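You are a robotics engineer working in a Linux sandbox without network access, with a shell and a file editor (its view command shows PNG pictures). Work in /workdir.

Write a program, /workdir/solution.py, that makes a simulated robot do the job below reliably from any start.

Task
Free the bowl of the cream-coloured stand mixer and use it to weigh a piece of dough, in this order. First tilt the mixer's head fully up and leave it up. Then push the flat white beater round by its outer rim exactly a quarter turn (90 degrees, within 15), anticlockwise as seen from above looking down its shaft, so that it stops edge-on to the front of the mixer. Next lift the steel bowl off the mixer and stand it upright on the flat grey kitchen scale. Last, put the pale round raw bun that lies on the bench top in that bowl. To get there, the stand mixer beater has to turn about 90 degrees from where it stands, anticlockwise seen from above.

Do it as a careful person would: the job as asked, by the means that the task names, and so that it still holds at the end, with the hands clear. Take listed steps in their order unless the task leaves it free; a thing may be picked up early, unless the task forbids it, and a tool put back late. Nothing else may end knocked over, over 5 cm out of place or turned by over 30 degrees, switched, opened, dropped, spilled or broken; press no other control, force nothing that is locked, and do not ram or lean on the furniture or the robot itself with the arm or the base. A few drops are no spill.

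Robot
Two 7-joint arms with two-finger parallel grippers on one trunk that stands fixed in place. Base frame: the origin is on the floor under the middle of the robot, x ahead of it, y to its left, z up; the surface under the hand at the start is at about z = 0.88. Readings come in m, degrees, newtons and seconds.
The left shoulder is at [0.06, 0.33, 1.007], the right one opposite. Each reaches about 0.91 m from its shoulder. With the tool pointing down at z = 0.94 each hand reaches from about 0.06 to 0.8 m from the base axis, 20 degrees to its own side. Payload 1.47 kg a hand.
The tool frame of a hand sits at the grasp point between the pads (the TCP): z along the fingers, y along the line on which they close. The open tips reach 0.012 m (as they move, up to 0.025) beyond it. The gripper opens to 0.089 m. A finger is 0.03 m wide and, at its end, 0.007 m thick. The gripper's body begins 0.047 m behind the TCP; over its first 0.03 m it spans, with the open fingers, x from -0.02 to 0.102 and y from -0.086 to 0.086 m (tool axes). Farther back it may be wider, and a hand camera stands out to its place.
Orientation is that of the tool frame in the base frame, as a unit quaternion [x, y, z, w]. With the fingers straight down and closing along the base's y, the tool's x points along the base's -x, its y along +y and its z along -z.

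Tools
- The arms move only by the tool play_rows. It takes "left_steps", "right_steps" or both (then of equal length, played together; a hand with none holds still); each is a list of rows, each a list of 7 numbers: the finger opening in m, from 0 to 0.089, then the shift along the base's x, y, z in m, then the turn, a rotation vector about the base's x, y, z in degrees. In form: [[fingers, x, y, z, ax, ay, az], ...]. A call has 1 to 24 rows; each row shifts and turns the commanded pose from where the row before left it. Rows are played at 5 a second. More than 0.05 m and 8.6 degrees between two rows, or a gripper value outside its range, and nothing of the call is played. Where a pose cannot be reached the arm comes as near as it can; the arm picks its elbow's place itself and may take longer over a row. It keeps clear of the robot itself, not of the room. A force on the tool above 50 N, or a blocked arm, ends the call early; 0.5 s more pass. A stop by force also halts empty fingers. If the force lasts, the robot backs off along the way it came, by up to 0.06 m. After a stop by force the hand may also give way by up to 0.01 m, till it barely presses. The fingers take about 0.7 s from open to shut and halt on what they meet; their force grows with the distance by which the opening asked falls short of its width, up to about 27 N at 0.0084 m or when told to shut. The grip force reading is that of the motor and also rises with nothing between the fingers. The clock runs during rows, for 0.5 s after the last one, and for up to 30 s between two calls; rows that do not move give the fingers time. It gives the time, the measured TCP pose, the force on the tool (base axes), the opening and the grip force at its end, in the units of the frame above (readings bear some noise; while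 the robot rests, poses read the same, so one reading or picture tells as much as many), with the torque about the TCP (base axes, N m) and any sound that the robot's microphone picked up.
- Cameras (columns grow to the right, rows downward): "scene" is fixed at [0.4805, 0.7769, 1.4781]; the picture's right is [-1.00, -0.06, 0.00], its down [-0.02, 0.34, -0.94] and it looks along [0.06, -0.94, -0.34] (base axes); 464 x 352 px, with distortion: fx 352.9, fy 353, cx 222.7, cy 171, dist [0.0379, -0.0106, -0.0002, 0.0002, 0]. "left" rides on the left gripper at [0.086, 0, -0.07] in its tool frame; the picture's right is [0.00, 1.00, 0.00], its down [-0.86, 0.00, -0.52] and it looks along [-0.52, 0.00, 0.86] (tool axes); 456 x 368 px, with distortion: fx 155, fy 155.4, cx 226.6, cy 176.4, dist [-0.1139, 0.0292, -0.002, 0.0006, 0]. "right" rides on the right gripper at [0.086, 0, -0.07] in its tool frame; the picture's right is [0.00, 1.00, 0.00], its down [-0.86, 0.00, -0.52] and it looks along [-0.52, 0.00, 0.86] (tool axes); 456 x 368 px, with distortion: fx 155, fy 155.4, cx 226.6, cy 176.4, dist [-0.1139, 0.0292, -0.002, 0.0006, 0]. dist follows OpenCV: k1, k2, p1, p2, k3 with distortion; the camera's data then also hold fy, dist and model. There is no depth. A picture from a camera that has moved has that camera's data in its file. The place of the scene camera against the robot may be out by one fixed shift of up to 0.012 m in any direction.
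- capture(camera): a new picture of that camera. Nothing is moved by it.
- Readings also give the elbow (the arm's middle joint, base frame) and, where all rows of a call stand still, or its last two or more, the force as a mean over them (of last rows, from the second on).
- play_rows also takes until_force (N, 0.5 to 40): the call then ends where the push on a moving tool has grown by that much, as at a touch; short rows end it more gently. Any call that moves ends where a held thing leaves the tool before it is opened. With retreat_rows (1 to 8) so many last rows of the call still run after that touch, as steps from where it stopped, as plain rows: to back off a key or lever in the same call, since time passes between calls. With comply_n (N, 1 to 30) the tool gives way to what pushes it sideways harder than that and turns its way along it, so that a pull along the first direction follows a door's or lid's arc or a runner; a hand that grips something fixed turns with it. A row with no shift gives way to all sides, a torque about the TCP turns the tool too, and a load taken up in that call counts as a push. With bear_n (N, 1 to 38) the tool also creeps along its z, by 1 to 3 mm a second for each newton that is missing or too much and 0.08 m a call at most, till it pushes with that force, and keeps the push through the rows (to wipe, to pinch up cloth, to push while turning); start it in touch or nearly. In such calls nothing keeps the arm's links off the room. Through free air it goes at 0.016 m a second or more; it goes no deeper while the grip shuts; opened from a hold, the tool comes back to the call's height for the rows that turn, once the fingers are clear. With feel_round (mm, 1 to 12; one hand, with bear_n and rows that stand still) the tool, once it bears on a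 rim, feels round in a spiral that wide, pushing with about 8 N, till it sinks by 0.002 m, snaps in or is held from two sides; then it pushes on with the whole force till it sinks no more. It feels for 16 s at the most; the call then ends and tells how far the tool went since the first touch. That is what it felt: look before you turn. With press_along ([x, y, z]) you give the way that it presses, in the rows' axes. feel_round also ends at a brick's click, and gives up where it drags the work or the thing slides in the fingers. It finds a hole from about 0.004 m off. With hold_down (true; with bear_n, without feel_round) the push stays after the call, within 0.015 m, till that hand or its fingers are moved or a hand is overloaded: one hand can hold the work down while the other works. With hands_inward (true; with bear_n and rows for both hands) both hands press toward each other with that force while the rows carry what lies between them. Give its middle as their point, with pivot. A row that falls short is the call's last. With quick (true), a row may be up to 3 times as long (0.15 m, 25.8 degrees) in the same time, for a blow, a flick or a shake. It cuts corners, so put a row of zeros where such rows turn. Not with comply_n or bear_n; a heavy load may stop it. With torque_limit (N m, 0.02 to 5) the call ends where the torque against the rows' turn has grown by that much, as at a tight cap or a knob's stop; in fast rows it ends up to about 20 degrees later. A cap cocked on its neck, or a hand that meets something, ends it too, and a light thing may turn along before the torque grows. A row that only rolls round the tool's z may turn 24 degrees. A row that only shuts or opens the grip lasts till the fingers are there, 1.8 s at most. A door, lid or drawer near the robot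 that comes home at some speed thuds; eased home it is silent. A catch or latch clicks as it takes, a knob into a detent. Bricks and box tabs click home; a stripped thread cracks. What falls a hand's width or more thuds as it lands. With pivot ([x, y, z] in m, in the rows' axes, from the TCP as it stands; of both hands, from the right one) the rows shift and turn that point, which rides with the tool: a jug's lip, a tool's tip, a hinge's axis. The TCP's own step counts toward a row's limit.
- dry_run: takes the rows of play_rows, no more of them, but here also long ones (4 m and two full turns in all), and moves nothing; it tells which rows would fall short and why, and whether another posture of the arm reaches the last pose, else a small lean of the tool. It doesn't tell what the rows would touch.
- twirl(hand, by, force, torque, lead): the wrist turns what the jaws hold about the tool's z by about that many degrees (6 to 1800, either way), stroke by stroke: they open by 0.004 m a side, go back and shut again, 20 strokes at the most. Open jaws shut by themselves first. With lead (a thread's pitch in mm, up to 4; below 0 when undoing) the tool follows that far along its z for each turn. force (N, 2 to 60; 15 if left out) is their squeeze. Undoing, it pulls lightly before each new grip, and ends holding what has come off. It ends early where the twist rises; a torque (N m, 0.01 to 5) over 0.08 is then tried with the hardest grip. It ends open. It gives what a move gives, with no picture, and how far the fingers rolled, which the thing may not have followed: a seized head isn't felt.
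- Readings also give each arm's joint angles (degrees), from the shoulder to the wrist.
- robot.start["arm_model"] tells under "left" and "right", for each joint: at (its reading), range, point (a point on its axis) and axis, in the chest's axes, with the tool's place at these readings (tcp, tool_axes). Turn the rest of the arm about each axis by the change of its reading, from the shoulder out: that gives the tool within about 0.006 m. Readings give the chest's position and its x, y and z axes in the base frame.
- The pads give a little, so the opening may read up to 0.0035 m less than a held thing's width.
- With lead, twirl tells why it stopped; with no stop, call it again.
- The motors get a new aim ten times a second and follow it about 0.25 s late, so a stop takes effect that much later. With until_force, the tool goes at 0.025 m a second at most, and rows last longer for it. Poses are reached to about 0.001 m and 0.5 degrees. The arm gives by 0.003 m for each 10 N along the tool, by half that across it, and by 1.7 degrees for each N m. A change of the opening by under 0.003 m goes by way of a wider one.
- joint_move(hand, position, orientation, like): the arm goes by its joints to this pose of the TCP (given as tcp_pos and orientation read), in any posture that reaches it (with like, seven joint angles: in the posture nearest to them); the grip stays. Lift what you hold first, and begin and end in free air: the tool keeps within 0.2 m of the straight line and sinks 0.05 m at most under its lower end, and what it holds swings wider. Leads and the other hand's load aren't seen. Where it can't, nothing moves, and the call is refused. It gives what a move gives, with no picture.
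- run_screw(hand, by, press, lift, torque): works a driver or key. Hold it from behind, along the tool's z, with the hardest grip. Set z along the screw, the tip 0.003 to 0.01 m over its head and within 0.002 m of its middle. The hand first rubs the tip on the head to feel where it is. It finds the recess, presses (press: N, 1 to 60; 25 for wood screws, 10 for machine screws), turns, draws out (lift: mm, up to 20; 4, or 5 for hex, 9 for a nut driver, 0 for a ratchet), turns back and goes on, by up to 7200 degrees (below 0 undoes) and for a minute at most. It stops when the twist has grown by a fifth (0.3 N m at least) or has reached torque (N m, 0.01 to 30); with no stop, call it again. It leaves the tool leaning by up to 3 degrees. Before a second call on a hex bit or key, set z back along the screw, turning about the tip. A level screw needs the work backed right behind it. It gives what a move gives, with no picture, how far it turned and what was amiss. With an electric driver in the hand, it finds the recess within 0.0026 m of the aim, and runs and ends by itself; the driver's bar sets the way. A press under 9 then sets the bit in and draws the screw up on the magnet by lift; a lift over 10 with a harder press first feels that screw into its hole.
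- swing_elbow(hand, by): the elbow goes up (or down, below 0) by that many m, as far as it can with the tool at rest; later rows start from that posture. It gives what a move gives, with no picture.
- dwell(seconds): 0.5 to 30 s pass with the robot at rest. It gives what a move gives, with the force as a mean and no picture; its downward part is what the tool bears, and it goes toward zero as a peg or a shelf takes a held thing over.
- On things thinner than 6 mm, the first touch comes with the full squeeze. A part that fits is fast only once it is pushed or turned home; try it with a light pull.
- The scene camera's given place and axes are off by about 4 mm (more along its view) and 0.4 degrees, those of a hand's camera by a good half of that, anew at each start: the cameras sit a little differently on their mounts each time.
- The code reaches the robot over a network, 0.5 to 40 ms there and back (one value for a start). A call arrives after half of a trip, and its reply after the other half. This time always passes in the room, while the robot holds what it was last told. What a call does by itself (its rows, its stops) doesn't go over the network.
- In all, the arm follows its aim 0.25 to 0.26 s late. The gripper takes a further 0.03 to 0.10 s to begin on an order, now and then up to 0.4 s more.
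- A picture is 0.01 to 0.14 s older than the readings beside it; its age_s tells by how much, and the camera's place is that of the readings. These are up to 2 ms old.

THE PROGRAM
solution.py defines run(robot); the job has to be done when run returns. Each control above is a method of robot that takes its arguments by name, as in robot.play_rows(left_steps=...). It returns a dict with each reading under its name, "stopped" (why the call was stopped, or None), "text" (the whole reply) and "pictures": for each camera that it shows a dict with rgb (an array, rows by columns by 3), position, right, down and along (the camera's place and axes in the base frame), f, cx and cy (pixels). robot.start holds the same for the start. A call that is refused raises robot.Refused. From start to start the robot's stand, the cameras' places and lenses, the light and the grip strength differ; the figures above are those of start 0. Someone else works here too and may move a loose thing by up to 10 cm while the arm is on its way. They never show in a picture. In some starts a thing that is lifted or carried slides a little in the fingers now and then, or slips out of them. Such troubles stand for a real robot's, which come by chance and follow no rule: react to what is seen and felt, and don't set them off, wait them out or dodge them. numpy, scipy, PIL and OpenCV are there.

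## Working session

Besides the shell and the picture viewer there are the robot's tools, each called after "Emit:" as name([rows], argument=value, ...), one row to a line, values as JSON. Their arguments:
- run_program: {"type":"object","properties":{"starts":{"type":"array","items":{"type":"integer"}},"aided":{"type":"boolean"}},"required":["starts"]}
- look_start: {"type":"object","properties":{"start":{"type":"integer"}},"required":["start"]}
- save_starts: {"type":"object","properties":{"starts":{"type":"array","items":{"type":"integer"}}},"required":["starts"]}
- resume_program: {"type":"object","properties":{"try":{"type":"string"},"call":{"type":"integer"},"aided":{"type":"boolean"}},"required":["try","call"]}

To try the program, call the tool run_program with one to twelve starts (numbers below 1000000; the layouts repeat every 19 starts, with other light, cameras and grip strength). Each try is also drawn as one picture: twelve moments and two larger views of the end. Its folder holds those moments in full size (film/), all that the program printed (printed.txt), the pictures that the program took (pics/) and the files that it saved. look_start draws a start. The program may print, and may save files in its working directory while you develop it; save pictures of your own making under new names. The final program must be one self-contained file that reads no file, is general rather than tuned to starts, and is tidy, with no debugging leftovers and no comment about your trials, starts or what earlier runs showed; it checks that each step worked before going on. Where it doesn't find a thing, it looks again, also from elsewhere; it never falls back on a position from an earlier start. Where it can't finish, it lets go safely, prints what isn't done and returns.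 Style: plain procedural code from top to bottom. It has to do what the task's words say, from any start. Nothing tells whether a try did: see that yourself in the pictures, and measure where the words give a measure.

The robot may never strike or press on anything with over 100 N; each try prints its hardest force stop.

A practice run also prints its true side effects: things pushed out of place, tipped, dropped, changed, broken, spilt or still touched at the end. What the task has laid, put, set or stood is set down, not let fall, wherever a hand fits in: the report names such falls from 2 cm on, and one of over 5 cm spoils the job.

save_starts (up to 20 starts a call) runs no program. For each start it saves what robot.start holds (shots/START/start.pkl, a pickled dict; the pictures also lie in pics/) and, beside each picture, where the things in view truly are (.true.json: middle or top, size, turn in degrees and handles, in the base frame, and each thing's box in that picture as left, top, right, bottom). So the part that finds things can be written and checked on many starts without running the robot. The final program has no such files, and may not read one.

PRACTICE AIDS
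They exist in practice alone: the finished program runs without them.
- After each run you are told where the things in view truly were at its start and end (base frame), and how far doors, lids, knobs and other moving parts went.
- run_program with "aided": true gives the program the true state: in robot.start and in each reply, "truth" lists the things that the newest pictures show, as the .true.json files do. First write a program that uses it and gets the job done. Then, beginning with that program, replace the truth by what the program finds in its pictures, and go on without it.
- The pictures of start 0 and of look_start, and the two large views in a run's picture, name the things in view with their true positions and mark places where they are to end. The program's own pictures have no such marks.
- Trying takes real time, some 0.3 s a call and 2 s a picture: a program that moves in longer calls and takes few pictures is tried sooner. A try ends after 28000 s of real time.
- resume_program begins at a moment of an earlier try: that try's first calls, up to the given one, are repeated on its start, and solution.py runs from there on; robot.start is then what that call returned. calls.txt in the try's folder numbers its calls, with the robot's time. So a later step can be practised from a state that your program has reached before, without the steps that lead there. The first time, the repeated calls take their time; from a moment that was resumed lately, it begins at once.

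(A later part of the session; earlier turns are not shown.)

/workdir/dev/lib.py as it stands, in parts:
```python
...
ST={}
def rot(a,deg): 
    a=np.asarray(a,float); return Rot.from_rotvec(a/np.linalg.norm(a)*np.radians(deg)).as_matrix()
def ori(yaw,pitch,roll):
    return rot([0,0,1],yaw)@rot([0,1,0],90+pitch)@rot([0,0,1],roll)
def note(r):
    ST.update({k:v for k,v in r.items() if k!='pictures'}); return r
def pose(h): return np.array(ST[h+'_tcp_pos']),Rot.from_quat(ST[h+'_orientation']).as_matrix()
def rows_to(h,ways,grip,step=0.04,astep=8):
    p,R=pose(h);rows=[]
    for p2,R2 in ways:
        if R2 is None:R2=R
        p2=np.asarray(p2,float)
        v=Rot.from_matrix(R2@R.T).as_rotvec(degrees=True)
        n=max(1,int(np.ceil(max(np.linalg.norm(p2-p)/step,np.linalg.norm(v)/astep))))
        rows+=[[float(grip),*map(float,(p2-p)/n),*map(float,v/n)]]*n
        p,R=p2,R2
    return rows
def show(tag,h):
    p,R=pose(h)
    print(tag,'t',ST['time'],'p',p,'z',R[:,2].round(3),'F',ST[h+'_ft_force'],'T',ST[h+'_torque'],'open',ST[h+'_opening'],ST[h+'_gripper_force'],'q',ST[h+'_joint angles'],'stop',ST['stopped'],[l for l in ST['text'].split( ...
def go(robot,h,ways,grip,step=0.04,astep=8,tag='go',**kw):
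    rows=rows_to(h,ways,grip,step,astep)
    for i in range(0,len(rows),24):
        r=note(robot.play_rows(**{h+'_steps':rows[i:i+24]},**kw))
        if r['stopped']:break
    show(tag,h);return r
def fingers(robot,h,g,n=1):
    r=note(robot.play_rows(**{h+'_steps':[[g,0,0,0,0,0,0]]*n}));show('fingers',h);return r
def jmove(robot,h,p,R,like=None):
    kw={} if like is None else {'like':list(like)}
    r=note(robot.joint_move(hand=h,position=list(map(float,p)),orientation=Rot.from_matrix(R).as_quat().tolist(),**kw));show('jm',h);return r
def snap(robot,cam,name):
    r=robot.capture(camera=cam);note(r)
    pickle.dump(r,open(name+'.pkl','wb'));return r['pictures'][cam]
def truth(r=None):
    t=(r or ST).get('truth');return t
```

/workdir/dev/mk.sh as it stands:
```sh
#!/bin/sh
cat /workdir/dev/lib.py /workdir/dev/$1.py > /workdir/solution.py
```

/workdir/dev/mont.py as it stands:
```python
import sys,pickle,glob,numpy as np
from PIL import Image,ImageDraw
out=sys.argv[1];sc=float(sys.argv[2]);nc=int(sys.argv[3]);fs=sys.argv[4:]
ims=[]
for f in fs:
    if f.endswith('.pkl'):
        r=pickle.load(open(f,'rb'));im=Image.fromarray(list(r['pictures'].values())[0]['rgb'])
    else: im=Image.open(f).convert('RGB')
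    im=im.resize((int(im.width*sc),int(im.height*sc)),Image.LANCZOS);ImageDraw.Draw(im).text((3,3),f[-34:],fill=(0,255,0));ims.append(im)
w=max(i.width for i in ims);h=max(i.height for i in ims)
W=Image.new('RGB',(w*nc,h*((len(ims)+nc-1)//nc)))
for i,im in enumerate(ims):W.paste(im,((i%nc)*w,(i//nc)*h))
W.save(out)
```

View /workdir/m.png

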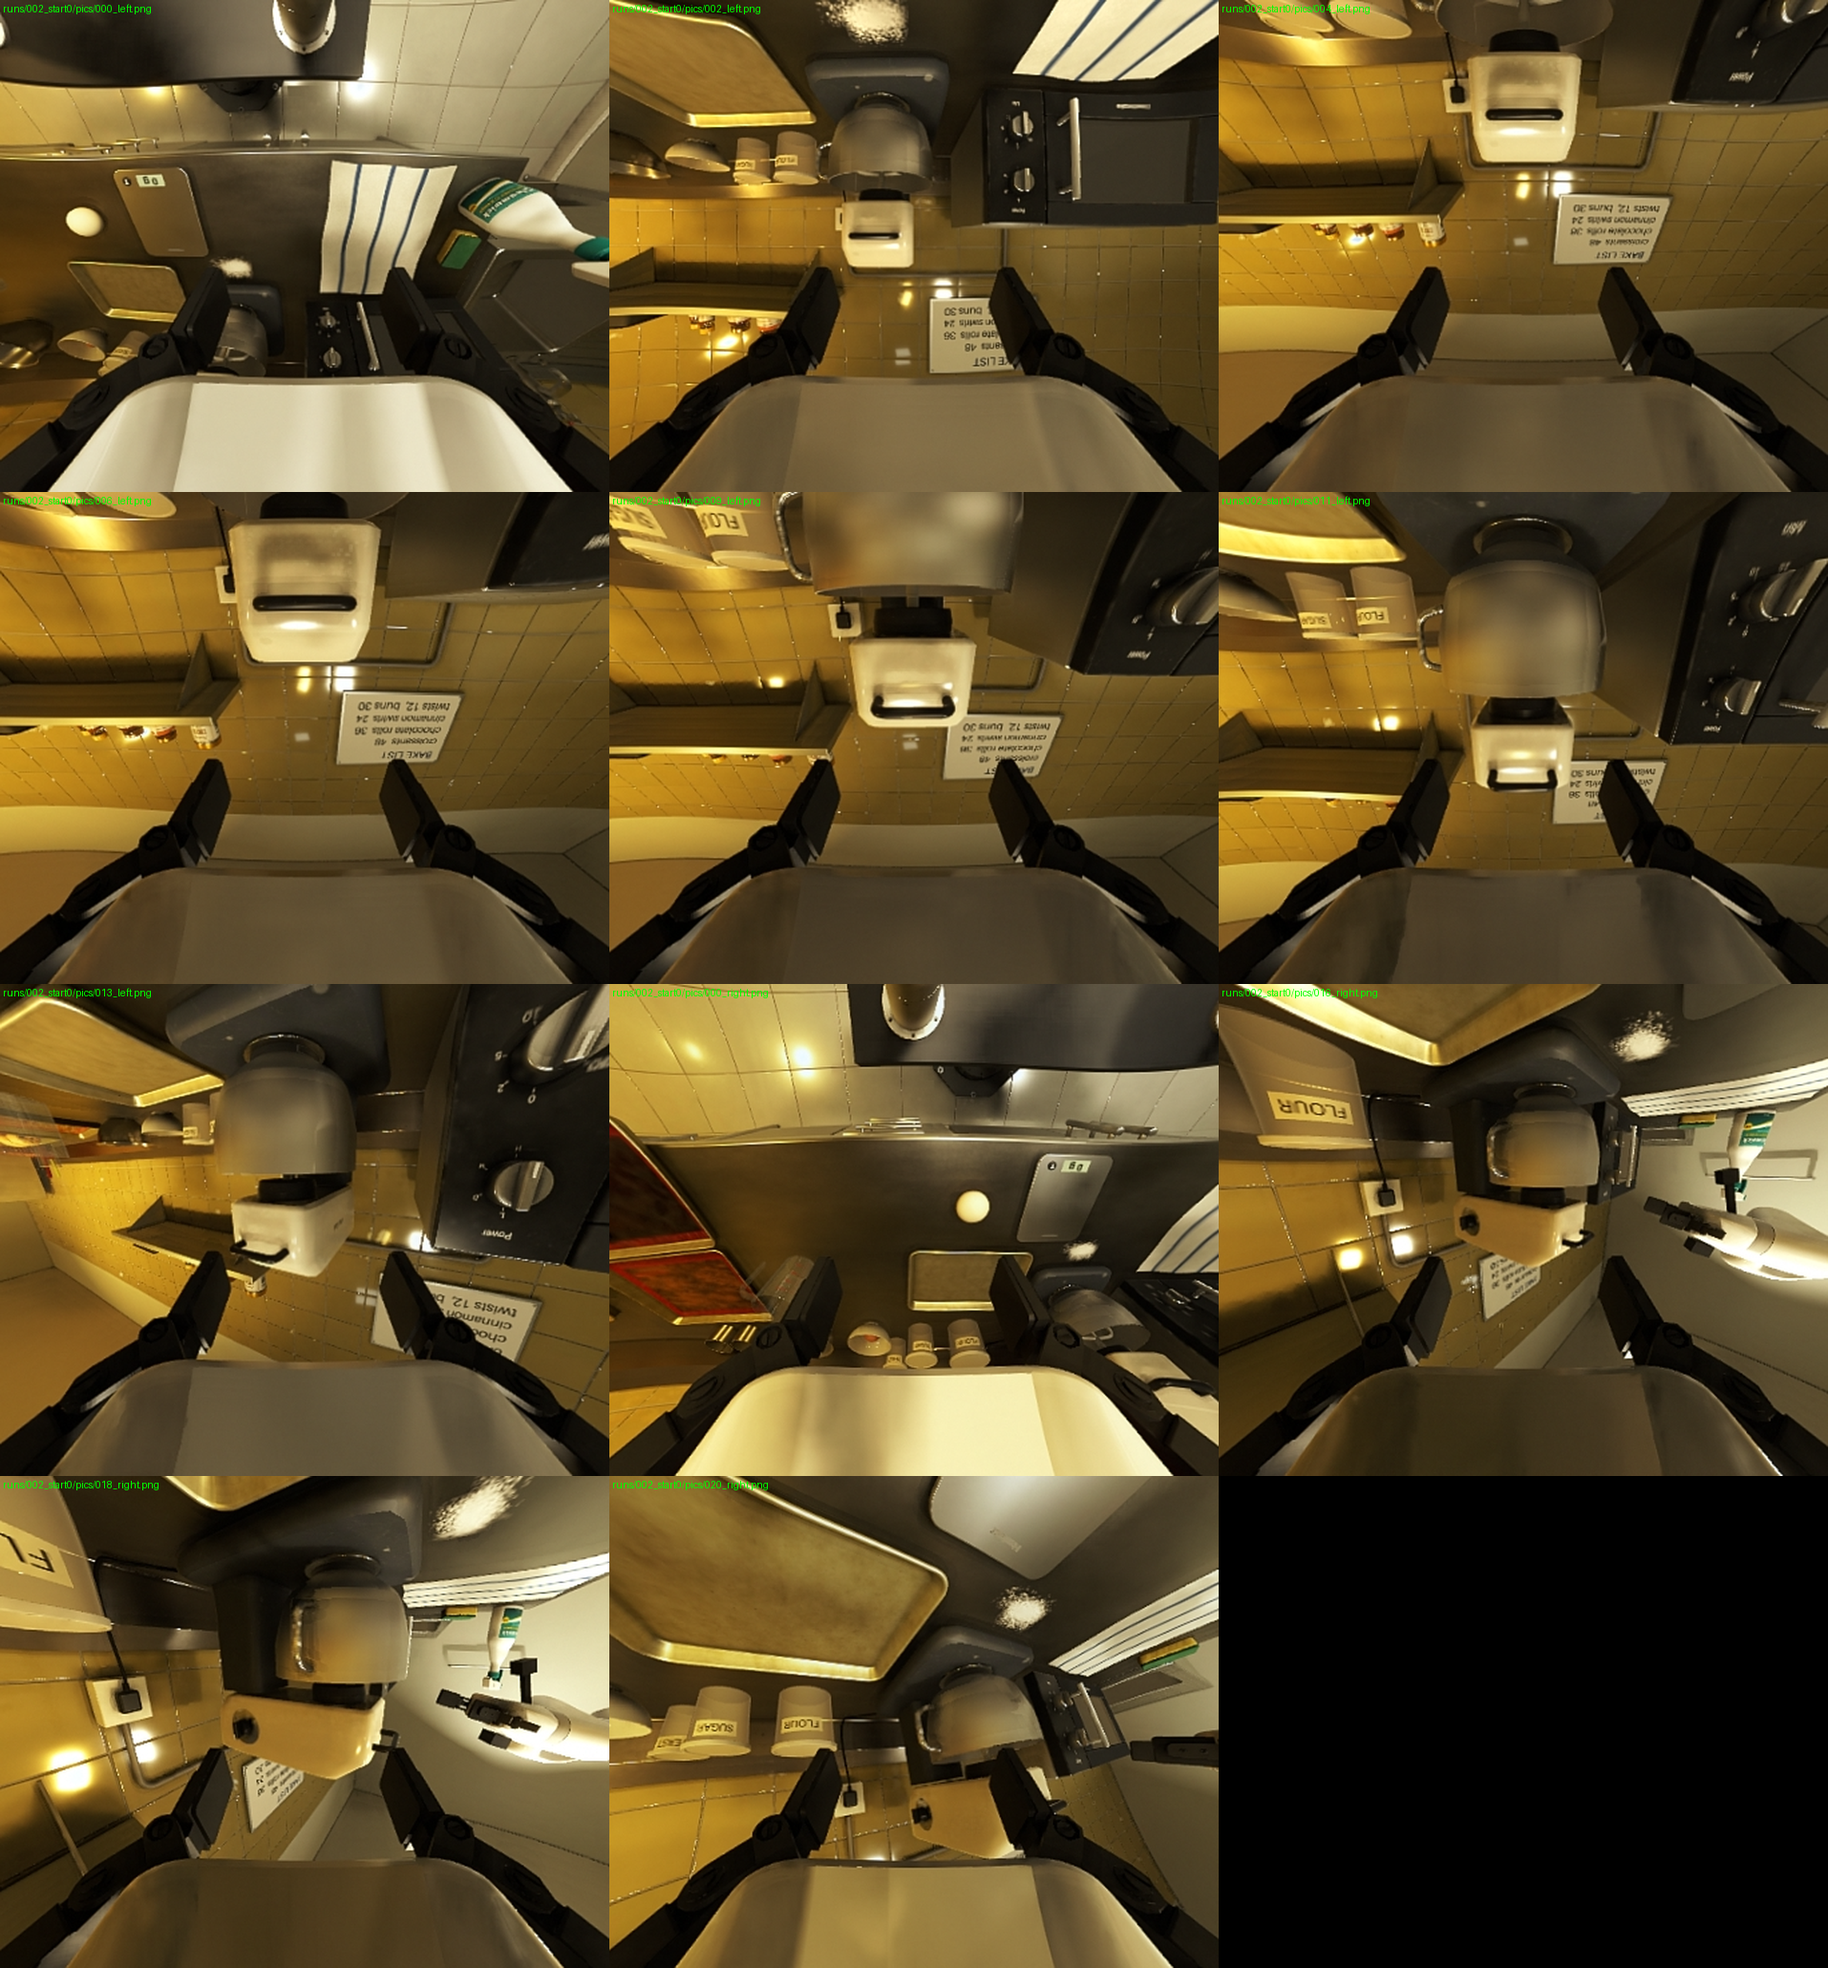

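```bash
cd /workdir; python3 - <<'E'
s=open('dev/lib.py').read()
s=s.replace("def rows_to(h,ways,grip,step=0.04,astep=8):\n    p,R=pose(h);rows=[]","CMD={}\ndef rows_to(h,ways,grip,step=0.04,astep=8):\n    p,R=CMD.get(h) or pose(h);rows=[]")
s=s.replace("        p,R=p2,R2\n    return rows","        p,R=p2,R2\n    CMD[h]=(p,R)\n    return rows")
s=s.replace("        if r['stopped']:break\n","        if r['stopped']:CMD.pop(h);break\n")
s=s.replace("show('jm',h)","CMD[h]=(np.array(p,float),R);show('jm',h)")
s=s.replace("def truth(r=None):\n    t=(r or ST).get('truth');return t","""def truth(name):
    for t in ST.get('truth') or []:
        if t['name']==name:return t
    return {}
def tnow():
    print('   head',truth('stand mixer head').get('now'),'beater',truth('stand mixer beater').get('now'),'bowl',{k:v for k,v in truth('mixer bowl').items() if k in('centre','tilt','yaw','foot_top_z')})""")
s=s.replace("[l for l in ST['text'].split('\\n') if 'sound' in l.lower()]","[l for l in ST['text'].split('\\n') if not l.startswith(('left','right','chest','time'))]")
open('dev/lib.py','w').write(s)
E
cat > dev/e2.py <<'E'
def run(robot):
    note(robot.start)
    H=truth('stand mixer head');piv=np.array(H['pivot']);h=np.array(H['handles'][0])
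    go(robot,'left',[(h+[-.10,0,0],ori(0,5,-90))],.04)
    snap(robot,'left','b0')
    go(robot,'left',[(h+[-.012,0,0],None)],.04,step=.02)
    fingers(robot,'left',0);fingers(robot,'left',0,3)
    snap(robot,'left','b1');snap(robot,'scene','b2')
    for th in list(range(2,12,2))+list(range(14,47,4))+[48,49,50,51,52]:
        R=ori(0,5-th*0.3,-90)
        p=piv+rot([0,1,0],th)@(h-piv)-0.012*R[:,2]
        go(robot,'left',[(p,R)],0,step=.01,tag=f'th{th}')
        tnow()
        if th in(26,50):snap(robot,'scene',f'b3_{th}');tnow()
    snap(robot,'left','b4')
    fingers(robot,'left',0.03,3);tnow()
    p,R=pose('left')
    go(robot,'left',[(p-0.08*R[:,2],None)],.03,step=.02);tnow()
    snap(robot,'scene','b5');tnow()
E
dev/mk.sh e2
```

```text
(no output)
```

Emit:
run_program(starts=[1], aided=true)

```text
start 1: the program ran to its end; ended at 30 s after 32 calls; force stops 0; side effects: none; picture: runs/003_start1/film.png
truly, at the start (base frame, m): stand mixer head middle [0.881, 0.14, 1.166], turned to -0.0 degrees (shut 0.0, open 50.0); stand mixer beater middle [0.8, 0.14, 1.011], turned to 0.0 degrees (shut 0.0, open 180.0); mixer bowl middle [0.8, 0.122, 0.996], turned -90.0 degrees; kitchen scale pan top [0.508, 0.01, 0.898], turned -90.0 degrees; raw bun middle [0.5, -0.2, 0.904]; kitchen scale tare button middle [0.404, -0.045, 0.899], slid to -0.0 (shut 0.0, open 0.002)
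truly, at the end (base frame, m): stand mixer head middle [0.965, 0.14, 1.241], turned to 49.6 degrees (shut 0.0, open 50.0); stand mixer beater middle [0.796, 0.14, 1.203], turned to 0.0 degrees (shut 0.0, open 180.0); mixer bowl middle [0.8, 0.122, 0.996], turned -90.0 degrees; kitchen scale pan top [0.508, 0.01, 0.898], turned -90.0 degrees; raw bun middle [0.5, -0.2, 0.904]; stand mixer speed dial middle [1.015, 0.067, 1.186], turned to 0.0 degrees (shut 0.0, open 120.0); microwave power dial middle [0.745, 0.392, 1.074], turned to 180.0 degrees (shut 0.0, open 180.0); cocoa tin middle [1.06, -0.16, 1.473], turned -90.0 degrees; kitchen scale tare button middle [0.404, -0.045, 0.899], slid to -0.0 (shut 0.0, open 0.002); stand mixer middle [0.87, 0.14, 0.992], turned -90.0 degrees; lid middle [1.06, -0.16, 1.53], turned -90.0 degrees
truly, parts that move: stand mixer head turns from 0 (shut) to 50 (open) degrees: -0 at the start, -0 to 50 on the way, 49.6 at the end; stand mixer beater turns from 0 (shut) to 180 (open) degrees: 0 at the start, 0 to 0 on the way, 0 at the end; kitchen scale tare button slides from 0 (shut) to 2 (open) mm: -0 at the start, -0 to -0 on the way, -0 at the end; microwave power dial turns from 0 (shut) to 180 (open) degrees: 180 at the start, 180 to 180 on the way, 180 at the end; microwave timer dial turns from 0 (shut) to 300 (open) degrees: 0 at the start, 0 to 0 on the way, 0 at the end; stand mixer speed dial turns from 0 (shut) to 120 (open) degrees: 0 at the start, 0 to 0 on the way, 0 at the end
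, 0.22, -0.15] open 0.0107 22.7 q [34.8, 36.9, -46.6, 53.1, -72.1, -1.5, 7.3] stop None []
   head 46.0 beater 0.0 bowl {'centre': [0.8, 0.122, 0.996], 'yaw': -90.0, 'tilt': 0, 'foot_top_z': [0.92, 1.071]}
th48 t 23.9 p [0.8328 0.1405 1.3706] z [ 0.988 -0.009  0.156] F [0.4, 2.8, -6.2] T [0.73, 0.21, -0.13] open 0.0107 23.5 q [30.4, 38.7, -41.1, 49.0, -67.2, -0.4, 0.6] stop None []
   head 48.0 beater 0.0 bowl {'centre': [0.8, 0.122, 0.996], 'yaw': -90.0, 'tilt': 0, 'foot_top_z': [0.92, 1.071]}
th49 t 24.6 p [0.8376 0.1406 1.373 ] z [ 0.988 -0.009  0.156] F [0.8, 2.2, -5.1] T [0.73, 0.21, -0.14] open 0.0107 22.9 q [27.7, 39.6, -37.2, 46.7, -63.9, 0.7, -4.5] stop None []
   head 49.0 beater 0.0 bowl {'centre': [0.8, 0.122, 0.996], 'yaw': -90.0, 'tilt': 0, 'foot_top_z': [0.92, 1.071]}
th50 t 25.3 p [0.842  0.1404 1.3759] z [ 0.986 -0.007  0.168] F [-0.3, 2.4, -6.2] T [0.7, 0.2, -0.21] open 0.0107 23.2 q [26.1, 41.3, -35.6, 43.8, -62.2, 1.5, -6.4] stop None []
   head 50.0 beater 0.0 bowl {'centre': [0.8, 0.122, 0.996], 'yaw': -90.0, 'tilt': 0, 'foot_top_z': [0.92, 1.071]}
   head 50.0 beater 0.0 bowl {'centre': [0.8, 0.122, 0.996], 'yaw': -90.0, 'tilt': 0, 'foot_top_z': [0.92, 1.071]}
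th51 t 26.1 p [0.845  0.1402 1.3768] z [ 0.986 -0.001  0.164] F [-13.5, 3.4, -14.3] T [0.69, 0.25, 0.04] open 0.0107 22.8 q [24.5, 42.2, -32.6, 42.0, -59.8, 3.0, -10.4] stop None []
   head 50.0 beater 0.0 bowl {'centre': [0.801, 0.122, 0.997], 'yaw': -90.0, 'tilt': 0, 'foot_top_z': [0.921, 1.072]}
th52 t 27.0 p [0.851  0.1401 1.3784] z [0.986 0.002 0.169] F [-13.5, 4.3, -13.1] T [0.72, 0.25, 0.02] open 0.0107 22.6 q [21.9, 44.7, -28.9, 37.6, -56.3, 4.6, -15.5] stop None []
   head 50.0 beater 0.0 bowl {'centre': [0.802, 0.122, 0.999], 'yaw': -90.0, 'tilt': 1, 'foot_top_z': [0.923, 1.076]}
fingers t 28.8 p [0.8494 0.1398 1.3814] z [ 0.985 -0.001  0.17 ] F [-2.5, -0.1, 2.5] T [0.02, 0.01, 0.0] open 0.0293 0.1 q [21.9, 44.4, -28.7, 37.7, -56.2, 4.5, -15.7] stop None []
   head 49.6 beater 0.0 bowl {'centre': [0.8, 0.122, 0.996], 'yaw': -90.0, 'tilt': 0, 'foot_top_z': [0.92, 1.071]}
go t 30.4 p [0.7702 0.1404 1.3679] z [0.983 0.001 0.184] F [-0.2, -0.2, -0.2] T [0.0, -0.02, 0.0] open 0.0297 0.0 q [56.9, 33.0, -70.2, 61.9, -117.3, -3.2, 59.5] stop None []
   head 49.6 beater 0.0 bowl {'centre': [0.8, 0.122, 0.996], 'yaw': -90.0, 'tilt': 0, 'foot_top_z': [0.92, 1.071]}
   head 49.6 beater 0.0 bowl {'centre': [0.8, 0.122, 0.996], 'yaw': -90.0, 'tilt': 0, 'foot_top_z': [0.92, 1.071]}
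```

```bash
cd /workdir; d=$(ls -d runs/* | tail -1); cat $d/printed.txt; python3 dev/mont.py m.png 1.3 3 $d/b*.pkl
```

```text
go t 3.7 p [0.6046 0.1389 1.1681] z [ 0.996 -0.    -0.088] F [-1.0, -0.1, 0.6] T [-0.03, -0.02, 0.01] open 0.0393 0.1 q [80.2, -21.9, -48.7, 128.8, -125.8, 43.1, 28.6] stop None []
go t 5.3 p [0.6922 0.1406 1.1692] z [ 0.996  0.002 -0.09 ] F [-0.2, 0.0, 0.0] T [0.02, 0.01, 0.02] open 0.0393 0.1 q [82.7, 7.3, -67.0, 107.4, -130.0, 19.9, 50.3] stop None []
fingers t 6.4 p [0.6922 0.1408 1.1692] z [ 0.996  0.002 -0.088] F [1.0, -1.1, 1.1] T [0.01, 0.0, 0.3] open 0.0107 23.0 q [82.6, 7.3, -66.9, 107.4, -130.0, 20.0, 50.3] stop None []
fingers t 7.5 p [0.6922 0.1408 1.1692] z [ 0.996  0.002 -0.088] F [0.4, 0.7, 1.5] T [-0.03, -0.01, -0.3] open 0.0107 22.9 q [82.6, 7.3, -66.9, 107.4, -130.0, 20.0, 50.3] stop None []
th2 t 8.6 p [0.6931 0.1409 1.1742] z [ 0.995  0.003 -0.097] F [-3.0, 2.4, -11.1] T [-0.13, 0.24, 0.04] open 0.0107 23.1 q [82.5, 7.2, -67.1, 106.7, -128.1, 19.1, 48.1] stop None []
   head 0.9 beater 0.0 bowl {'centre': [0.8, 0.122, 0.996], 'yaw': -90.0, 'tilt': 0, 'foot_top_z': [0.92, 1.071]}
th4 t 9.5 p [0.696  0.1407 1.1866] z [ 0.997  0.006 -0.08 ] F [-4.8, 2.9, -7.4] T [0.03, 0.25, 0.04] open 0.0107 22.8 q [82.1, 7.4, -67.1, 105.3, -127.2, 18.6, 47.0] stop None []
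   head 3.4 beater 0.0 bowl {'centre': [0.8, 0.122, 0.996], 'yaw': -90.0, 'tilt': 0, 'foot_top_z': [0.92, 1.071]}
th6 t 10.4 p [0.6993 0.1405 1.1989] z [ 0.998  0.004 -0.07 ] F [-3.7, 2.8, -6.7] T [0.08, 0.21, -0.02] open 0.0107 22.9 q [81.4, 7.9, -67.0, 103.6, -126.3, 17.7, 46.0] stop None []
   head 5.8 beater 0.0 bowl {'centre': [0.8, 0.122, 0.996], 'yaw': -90.0, 'tilt': 0, 'foot_top_z': [0.92, 1.071]}
th8 t 11.5 p [0.7023 0.1405 1.2082] z [ 0.999  0.002 -0.054] F [-2.9, 2.0, -6.2] T [0.16, 0.21, -0.11] open 0.0107 23.1 q [80.5, 8.4, -66.6, 102.2, -126.9, 17.2, 46.8] stop None []
   head 7.7 beater 0.0 bowl {'centre': [0.8, 0.122, 0.996], 'yaw': -90.0, 'tilt': 0, 'foot_top_z': [0.92, 1.071]}
th10 t 12.4 p [0.7053 0.1407 1.2174] z [ 0.999 -0.003 -0.039] F [-3.3, 2.5, -6.6] T [0.08, 0.21, -0.04] open 0.0107 23.3 q [79.4, 9.0, -66.1, 100.7, -127.7, 16.3, 47.6] stop None []
   head 9.5 beater 0.0 bowl {'centre': [0.8, 0.122, 0.996], 'yaw': -90.0, 'tilt': 0, 'foot_top_z': [0.92, 1.071]}
th14 t 13.6 p [0.7141 0.1405 1.2377] z [ 1.    -0.004 -0.026] F [-3.5, 2.7, -7.4] T [0.12, 0.27, -0.07] open 0.0107 23.0 q [76.6, 11.5, -65.8, 96.3, -125.2, 12.9, 46.5] stop None []
   head 13.7 beater 0.0 bowl {'centre': [0.8, 0.122, 0.996], 'yaw': -90.0, 'tilt': 0, 'foot_top_z': [0.92, 1.071]}
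th18 t 14.7 p [0.7238 0.1407 1.2565] z [ 1.    -0.005 -0.001] F [-4.0, 3.2, -4.6] T [0.36, 0.19, -0.12] open 0.0107 22.9 q [74.4, 15.1, -66.6, 91.6, -124.9, 9.8, 48.9] stop None []
   head 17.7 beater 0.0 bowl {'centre': [0.8, 0.122, 0.996], 'yaw': -90.0, 'tilt': 0, 'foot_top_z': [0.92, 1.071]}
th22 t 15.8 p [0.7347 0.1404 1.275 ] z [ 1.    -0.003  0.019] F [-4.9, 3.0, -6.1] T [0.27, 0.19, -0.15] open 0.0107 22.5 q [70.0, 18.1, -65.3, 86.5, -122.7, 6.9, 48.8] stop None []
   head 21.7 beater 0.0 bowl {'centre': [0.8, 0.122, 0.996], 'yaw': -90.0, 'tilt': 0, 'foot_top_z': [0.92, 1.071]}
th26 t 17.0 p [0.7471 0.1407 1.2925] z [ 0.999 -0.008  0.04 ] F [-3.3, 2.7, -5.1] T [0.36, 0.15, -0.23] open 0.0107 22.8 q [64.9, 21.3, -63.5, 80.8, -120.7, 3.8, 48.9] stop None []
   head 25.8 beater 0.0 bowl {'centre': [0.8, 0.122, 0.996], 'yaw': -90.0, 'tilt': 0, 'foot_top_z': [0.92, 1.071]}
   head 25.8 beater 0.0 bowl {'centre': [0.8, 0.122, 0.996], 'yaw': -90.0, 'tilt': 0, 'foot_top_z': [0.92, 1.071]}
th30 t 18.2 p [0.76   0.1407 1.308 ] z [ 0.998 -0.009  0.063] F [-1.0, 1.8, -6.3] T [0.41, 0.18, -0.11] open 0.0107 22.4 q [60.1, 24.5, -62.0, 75.2, -117.9, 1.4, 48.4] stop None []
   head 29.6 beater 0.0 bowl {'centre': [0.8, 0.122, 0.996], 'yaw': -90.0, 'tilt': 0, 'foot_top_z': [0.92, 1.071]}
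th34 t 19.3 p [0.7753 0.1405 1.325 ] z [ 0.997 -0.01   0.079] F [0.4, 2.7, -8.3] T [0.56, 0.24, -0.2] open 0.0107 23.0 q [55.0, 29.1, -62.7, 68.6, -108.6, -2.8, 43.6] stop None []
   head 33.9 beater 0.0 bowl {'centre': [0.8, 0.122, 0.996], 'yaw': -90.0, 'tilt': 0, 'foot_top_z': [0.92, 1.071]}
th38 t 20.4 p [0.7913 0.1406 1.3401] z [ 0.995 -0.01   0.103] F [1.4, 2.6, -8.6] T [0.63, 0.16, 0.04] open 0.0107 23.3 q [50.1, 33.2, -63.2, 63.3, -95.2, -5.2, 34.4] stop None []
   head 38.1 beater 0.0 bowl {'centre': [0.8, 0.122, 0.996], 'yaw': -90.0, 'tilt': 0, 'foot_top_z': [0.92, 1.071]}
th42 t 21.6 p [0.8071 0.1405 1.3531] z [ 0.992 -0.006  0.125] F [-1.2, 3.4, -8.8] T [0.76, 0.26, -0.19] open 0.0107 23.1 q [43.1, 34.6, -56.2, 59.3, -82.2, -3.7, 20.1] stop None []
   head 42.1 beater 0.0 bowl {'centre': [0.8, 0.122, 0.996], 'yaw': -90.0, 'tilt': 0, 'foot_top_z': [0.92, 1.071]}
th46 t 22.9 p [0.8241 0.1403 1.365 ] z [ 0.989 -0.005  0.146] F [-0.2, 2.6, -5.9] T [0.68, 0.22, -0.15] open 0.0107 22.7 q [34.8, 36.9, -46.6, 53.1, -72.1, -1.5, 7.3] stop None []
   head 46.0 beater 0.0 bowl {'centre': [0.8, 0.122, 0.996], 'yaw': -90.0, 'tilt': 0, 'foot_top_z': [0.92, 1.071]}
th48 t 23.9 p [0.8328 0.1405 1.3706] z [ 0.988 -0.009  0.156] F [0.4, 2.8, -6.2] T [0.73, 0.21, -0.13] open 0.0107 23.5 q [30.4, 38.7, -41.1, 49.0, -67.2, -0.4, 0.6] stop None []
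   head 48.0 beater 0.0 bowl {'centre': [0.8, 0.122, 0.996], 'yaw': -90.0, 'tilt': 0, 'foot_top_z': [0.92, 1.071]}
th49 t 24.6 p [0.8376 0.1406 1.373 ] z [ 0.988 -0.009  0.156] F [0.8, 2.2, -5.1] T [0.73, 0.21, -0.14] open 0.0107 22.9 q [27.7, 39.6, -37.2, 46.7, -63.9, 0.7, -4.5] stop None []
   head 49.0 beater 0.0 bowl {'centre': [0.8, 0.122, 0.996], 'yaw': -90.0, 'tilt': 0, 'foot_top_z': [0.92, 1.071]}
th50 t 25.3 p [0.842  0.1404 1.3759] z [ 0.986 -0.007  0.168] F [-0.3, 2.4, -6.2] T [0.7, 0.2, -0.21] open 0.0107 23.2 q [26.1, 41.3, -35.6, 43.8, -62.2, 1.5, -6.4] stop None []
   head 50.0 beater 0.0 bowl {'centre': [0.8, 0.122, 0.996], 'yaw': -90.0, 'tilt': 0, 'foot_top_z': [0.92, 1.071]}
   head 50.0 beater 0.0 bowl {'centre': [0.8, 0.122, 0.996], 'yaw': -90.0, 'tilt': 0, 'foot_top_z': [0.92, 1.071]}
th51 t 26.1 p [0.845  0.1402 1.3768] z [ 0.986 -0.001  0.164] F [-13.5, 3.4, -14.3] T [0.69, 0.25, 0.04] open 0.0107 22.8 q [24.5, 42.2, -32.6, 42.0, -59.8, 3.0, -10.4] stop None []
   head 50.0 beater 0.0 bowl {'centre': [0.801, 0.122, 0.997], 'yaw': -90.0, 'tilt': 0, 'foot_top_z': [0.921, 1.072]}
th52 t 27.0 p [0.851  0.1401 1.3784] z [0.986 0.002 0.169] F [-13.5, 4.3, -13.1] T [0.72, 0.25, 0.02] open 0.0107 22.6 q [21.9, 44.7, -28.9, 37.6, -56.3, 4.6, -15.5] stop None []
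   head 50.0 beater 0.0 bowl {'centre': [0.802, 0.122, 0.999], 'yaw': -90.0, 'tilt': 1, 'foot_top_z': [0.923, 1.076]}
fingers t 28.8 p [0.8494 0.1398 1.3814] z [ 0.985 -0.001  0.17 ] F [-2.5, -0.1, 2.5] T [0.02, 0.01, 0.0] open 0.0293 0.1 q [21.9, 44.4, -28.7, 37.7, -56.2, 4.5, -15.7] stop None []
   head 49.6 beater 0.0 bowl {'centre': [0.8, 0.122, 0.996], 'yaw': -90.0, 'tilt': 0, 'foot_top_z': [0.92, 1.071]}
go t 30.4 p [0.7702 0.1404 1.3679] z [0.983 0.001 0.184] F [-0.2, -0.2, -0.2] T [0.0, -0.02, 0.0] open 0.0297 0.0 q [56.9, 33.0, -70.2, 61.9, -117.3, -3.2, 59.5] stop None []
   head 49.6 beater 0.0 bowl {'centre': [0.8, 0.122, 0.996], 'yaw': -90.0, 'tilt': 0, 'foot_top_z': [0.92, 1.071]}
   head 49.6 beater 0.0 bowl {'centre': [0.8, 0.122, 0.996], 'yaw': -90.0, 'tilt': 0, 'foot_top_z': [0.92, 1.071]}
```

View /workdir/m.png

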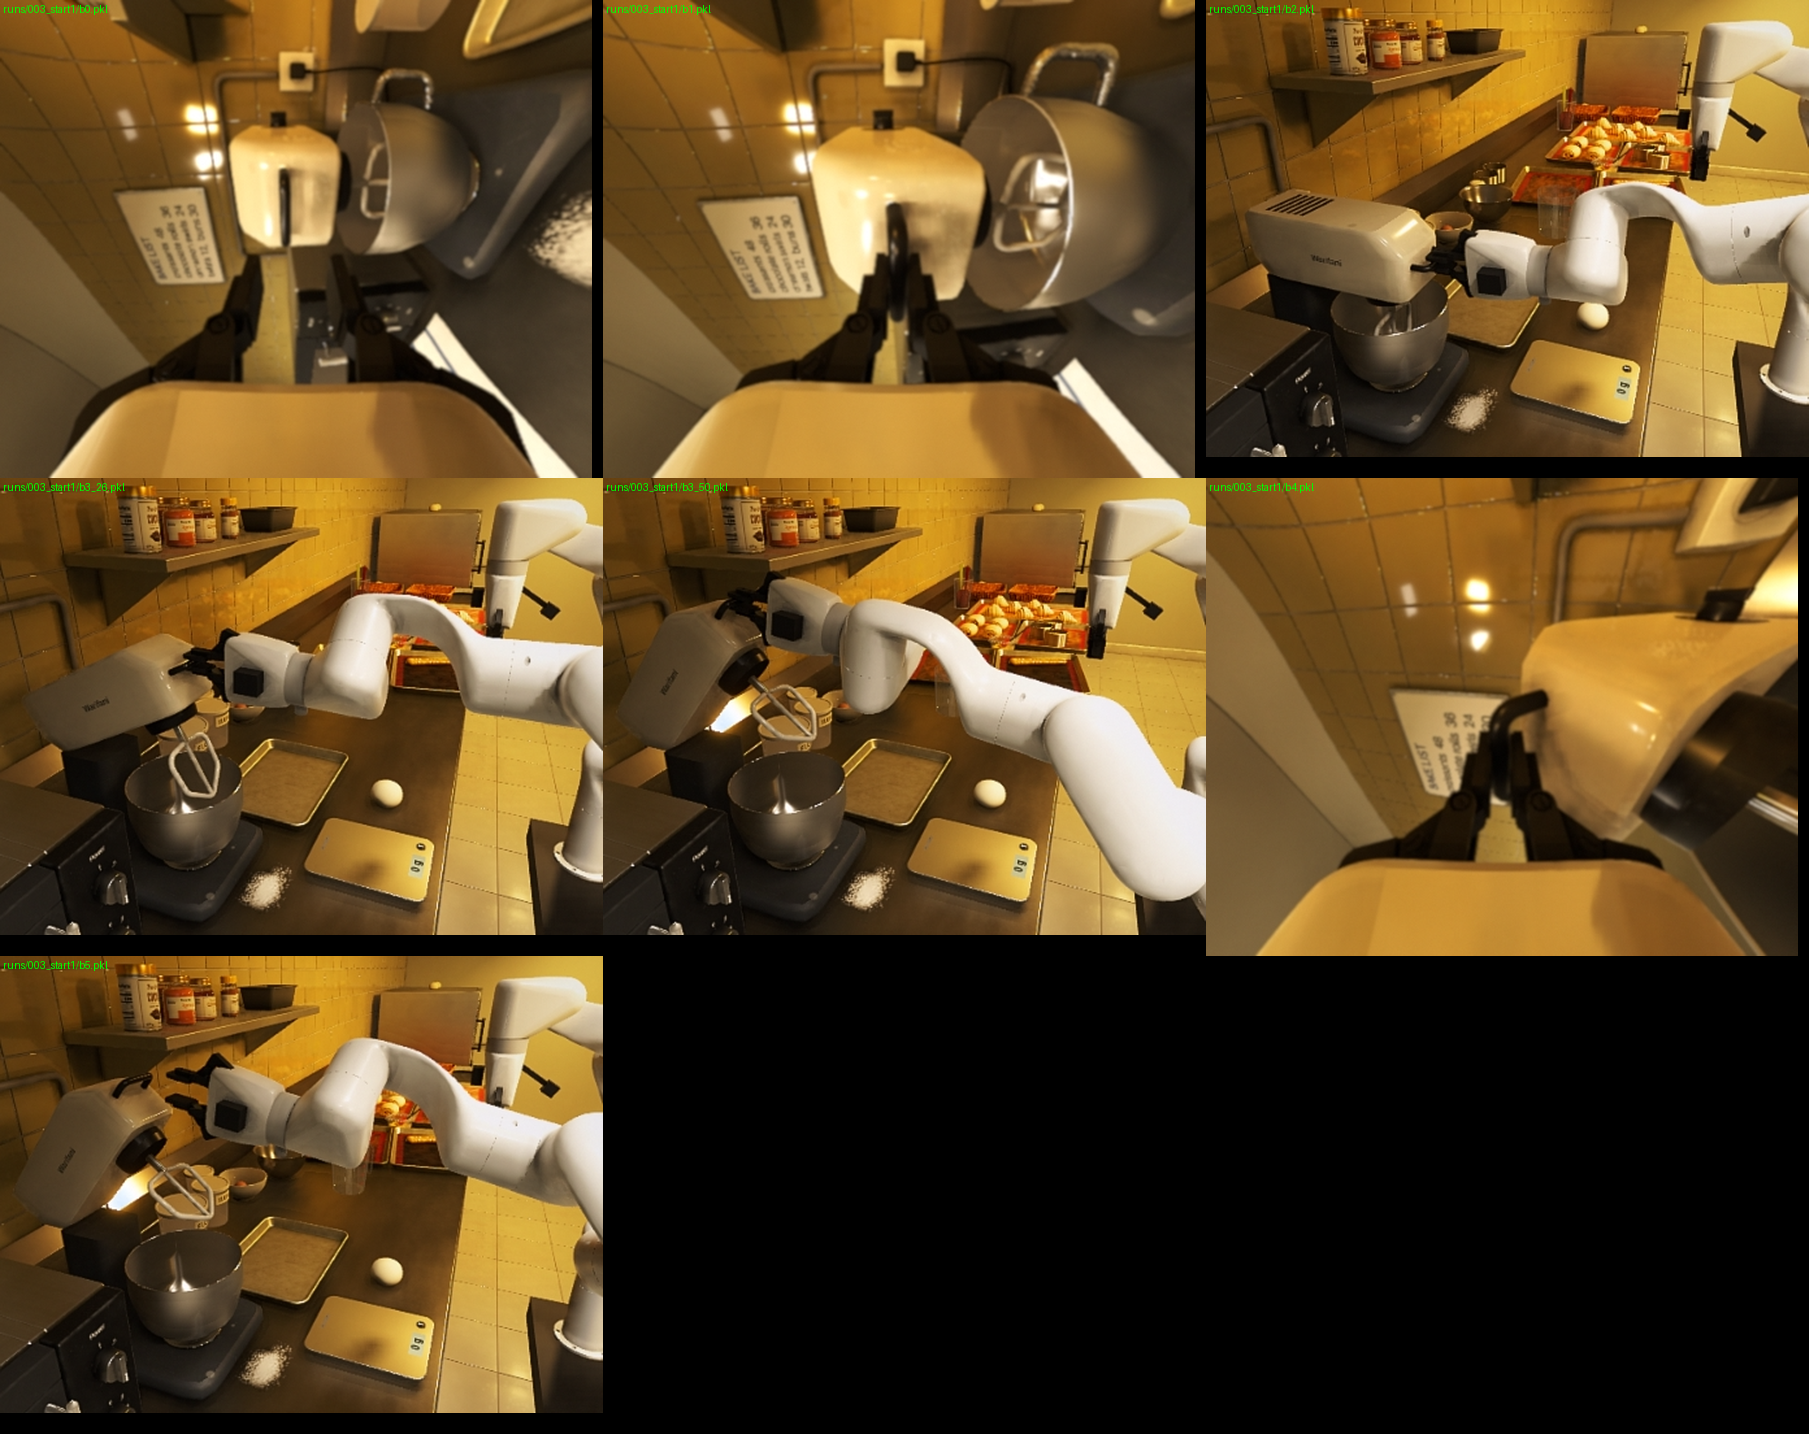

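```bash
cd /workdir; tail -3 runs/003_start1/calls.txt; cat > dev/e3.py <<'E'
def run(robot):
    note(robot.start)
    go(robot,'left',[([.62,.14,1.36],ori(0,0,-90)),([.6,.14,1.34],ori(0,10,0))],.089);snap(robot,'left','c0')
    go(robot,'left',[([.68,.14,1.36],ori(0,20,0))],.089);snap(robot,'left','c1')
    go(robot,'left',[([.66,.14,1.28],ori(0,0,0))],.089);snap(robot,'left','c2')
    go(robot,'left',[([.66,.14,1.2],ori(0,-10,0))],.089);snap(robot,'left','c3')
    go(robot,'left',[([.64,.14,1.2],ori(0,40,0))],.089);snap(robot,'left','c4')
    go(robot,'left',[([.66,.26,1.26],ori(-30,10,0))],.089);snap(robot,'left','c5')
    go(robot,'left',[([.60,.14,1.10],ori(0,10,0))],.089);snap(robot,'left','c6')
    go(robot,'right',[([.62,-.05,1.25],ori(35,20,0))],.089);snap(robot,'right','c7')
    go(robot,'right',[([.66,-.05,1.15],ori(35,20,0))],.089);snap(robot,'right','c8')
E
dev/mk.sh e3
```

```text
30 28.8 s play_rows
31 30.4 s play_rows
32 30.4 s capture
```

Emit:
resume_program(try="runs/003_start1", call=32, aided=true)

```text
start 1: the program ran to its end; ended at 49 s after 18 calls; force stops 0; side effects: none; picture: runs/004_start1/film.png
truly, at the start (base frame, m): stand mixer head middle [0.881, 0.14, 1.166], turned to -0.0 degrees (shut 0.0, open 50.0); stand mixer beater middle [0.8, 0.14, 1.011], turned to 0.0 degrees (shut 0.0, open 180.0); mixer bowl middle [0.8, 0.122, 0.996], turned -90.0 degrees; kitchen scale pan top [0.508, 0.01, 0.898], turned -90.0 degrees; raw bun middle [0.5, -0.2, 0.904]; kitchen scale tare button middle [0.404, -0.045, 0.899], slid to -0.0 (shut 0.0, open 0.002)
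truly, at the end (base frame, m): stand mixer head middle [0.965, 0.14, 1.241], turned to 49.6 degrees (shut 0.0, open 50.0); stand mixer beater middle [0.796, 0.14, 1.203], turned to 0.0 degrees (shut 0.0, open 180.0); mixer bowl middle [0.8, 0.122, 0.996], turned -90.0 degrees; kitchen scale middle [0.49, 0.01, 0.889], turned -90.0 degrees; small baking tray middle [0.745, -0.18, 0.893], turned -92.0 degrees; microwave power dial middle [0.745, 0.392, 1.074], turned to 180.0 degrees (shut 0.0, open 180.0); kitchen scale tare button middle [0.404, -0.045, 0.899], slid to -0.0 (shut 0.0, open 0.002); microwave timer dial middle [0.745, 0.392, 0.977], turned to 0.0 degrees (shut 0.0, open 300.0); stand mixer middle [0.87, 0.14, 0.992], turned -90.0 degrees; stand mixer speed dial middle [1.015, 0.067, 1.186], turned to 0.0 degrees (shut 0.0, open 120.0); flour tub lid middle [1.0, -0.15, 1.001], turned -82.0 degrees; flour tub middle [1.0, -0.15, 0.941], turned -82.0 degrees; tea towel middle [0.561, 0.51, 0.881], its own corners [[0.377, 0.649, 0.881], [0.375, 0.386, 0.881], [0.737, 0.377, 0.881], [0.74, 0.64, 0.881]], 100% lying open
truly, parts that move: stand mixer head turns from 0 (shut) to 50 (open) degrees: -0 at the start, -0 to 50 on the way, 49.6 at the end; stand mixer beater turns from 0 (shut) to 180 (open) degrees: 0 at the start, 0 to 0 on the way, 0 at the end; kitchen scale tare button slides from 0 (shut) to 2 (open) mm: -0 at the start, -0 to -0 on the way, -0 at the end; microwave power dial turns from 0 (shut) to 180 (open) degrees: 180 at the start, 180 to 180 on the way, 180 at the end; microwave timer dial turns from 0 (shut) to 300 (open) degrees: 0 at the start, 0 to 0 on the way, 0 at the end; stand mixer speed dial turns from 0 (shut) to 120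 (open) degrees: 0 at the start, 0 to 0 on the way, 0 at the end
go t 34.3 p [0.6    0.1401 1.3402] z [ 0.985 -0.005 -0.173] F [-0.4, 0.4, 0.4] T [-0.01, -0.01, 0.0] open 0.0889 0.0 q [102.3, 31.1, -110.5, 76.4, -151.3, -32.2, 2.5] stop None []
go t 35.7 p [0.6517 0.1407 1.3536] z [ 0.958 -0.002 -0.285] F [0.4, -0.4, -0.3] T [-0.01, 0.01, 0.0] open 0.0889 0.0 q [46.1, 38.6, -85.3, 26.0, -132.4, -60.0, 8.3] stop None []
go t 37.3 p [0.6306 0.1431 1.2742] z [ 0.998 -0.001  0.059] F [1.0, -0.3, -0.7] T [0.02, 0.02, 0.02] open 0.0889 0.0 q [116.2, 34.0, -112.9, 103.3, -153.1, 2.2, 4.4] stop None []
go t 38.7 p [0.6302 0.1415 1.1936] z [0.972 0.001 0.233] F [0.1, 0.1, -0.1] T [0.01, -0.03, -0.01] open 0.0889 0.0 q [117.4, 39.8, -105.5, 122.0, -149.8, 29.0, 9.8] stop None []
go t 40.6 p [0.61   0.1395 1.1938] z [ 0.803  0.002 -0.596] F [-0.3, 0.4, -0.1] T [0.01, 0.0, 0.01] open 0.0889 0.0 q [79.0, 33.5, -89.8, 71.7, -144.8, -51.7, -0.3] stop None []
go t 43.4 p [0.6312 0.261  1.2524] z [ 0.858 -0.5   -0.114] F [0.1, -0.8, 0.3] T [-0.01, 0.0, 0.01] open 0.0889 0.0 q [144.4, -1.8, -160.6, 108.4, -80.5, -46.9, -111.3] stop None []
go t 45.2 p [0.5704 0.1421 1.0946] z [ 0.994 -0.004 -0.113] F [-0.2, -0.3, 0.5] T [-0.04, 0.01, 0.01] open 0.0889 0.1 q [118.0, 45.1, -96.8, 148.6, 14.0, -35.2, -144.3] stop None []
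go t 48.0 p [ 0.6205 -0.0497  1.2515] z [ 0.77   0.536 -0.345] F [0.0, -1.3, 0.3] T [-0.02, -0.01, 0.0] open 0.0889 0.0 q [102.8, -20.5, -72.5, 112.2, -38.6, 5.5, -160.7] stop None []
go t 49.2 p [ 0.6575 -0.0509  1.1519] z [ 0.77   0.539 -0.34 ] F [-0.2, 0.1, -0.4] T [0.02, -0.02, 0.01] open 0.0889 0.0 q [135.8, -15.7, -114.2, 115.6, -41.8, -12.2, -157.0] stop None []
```

```bash
cd /workdir; d=$(ls -d runs/* | tail -1); echo $d; python3 dev/mont.py m.png 1.4 3 $d/c*.pkl
```

```text
runs/004_start1
```

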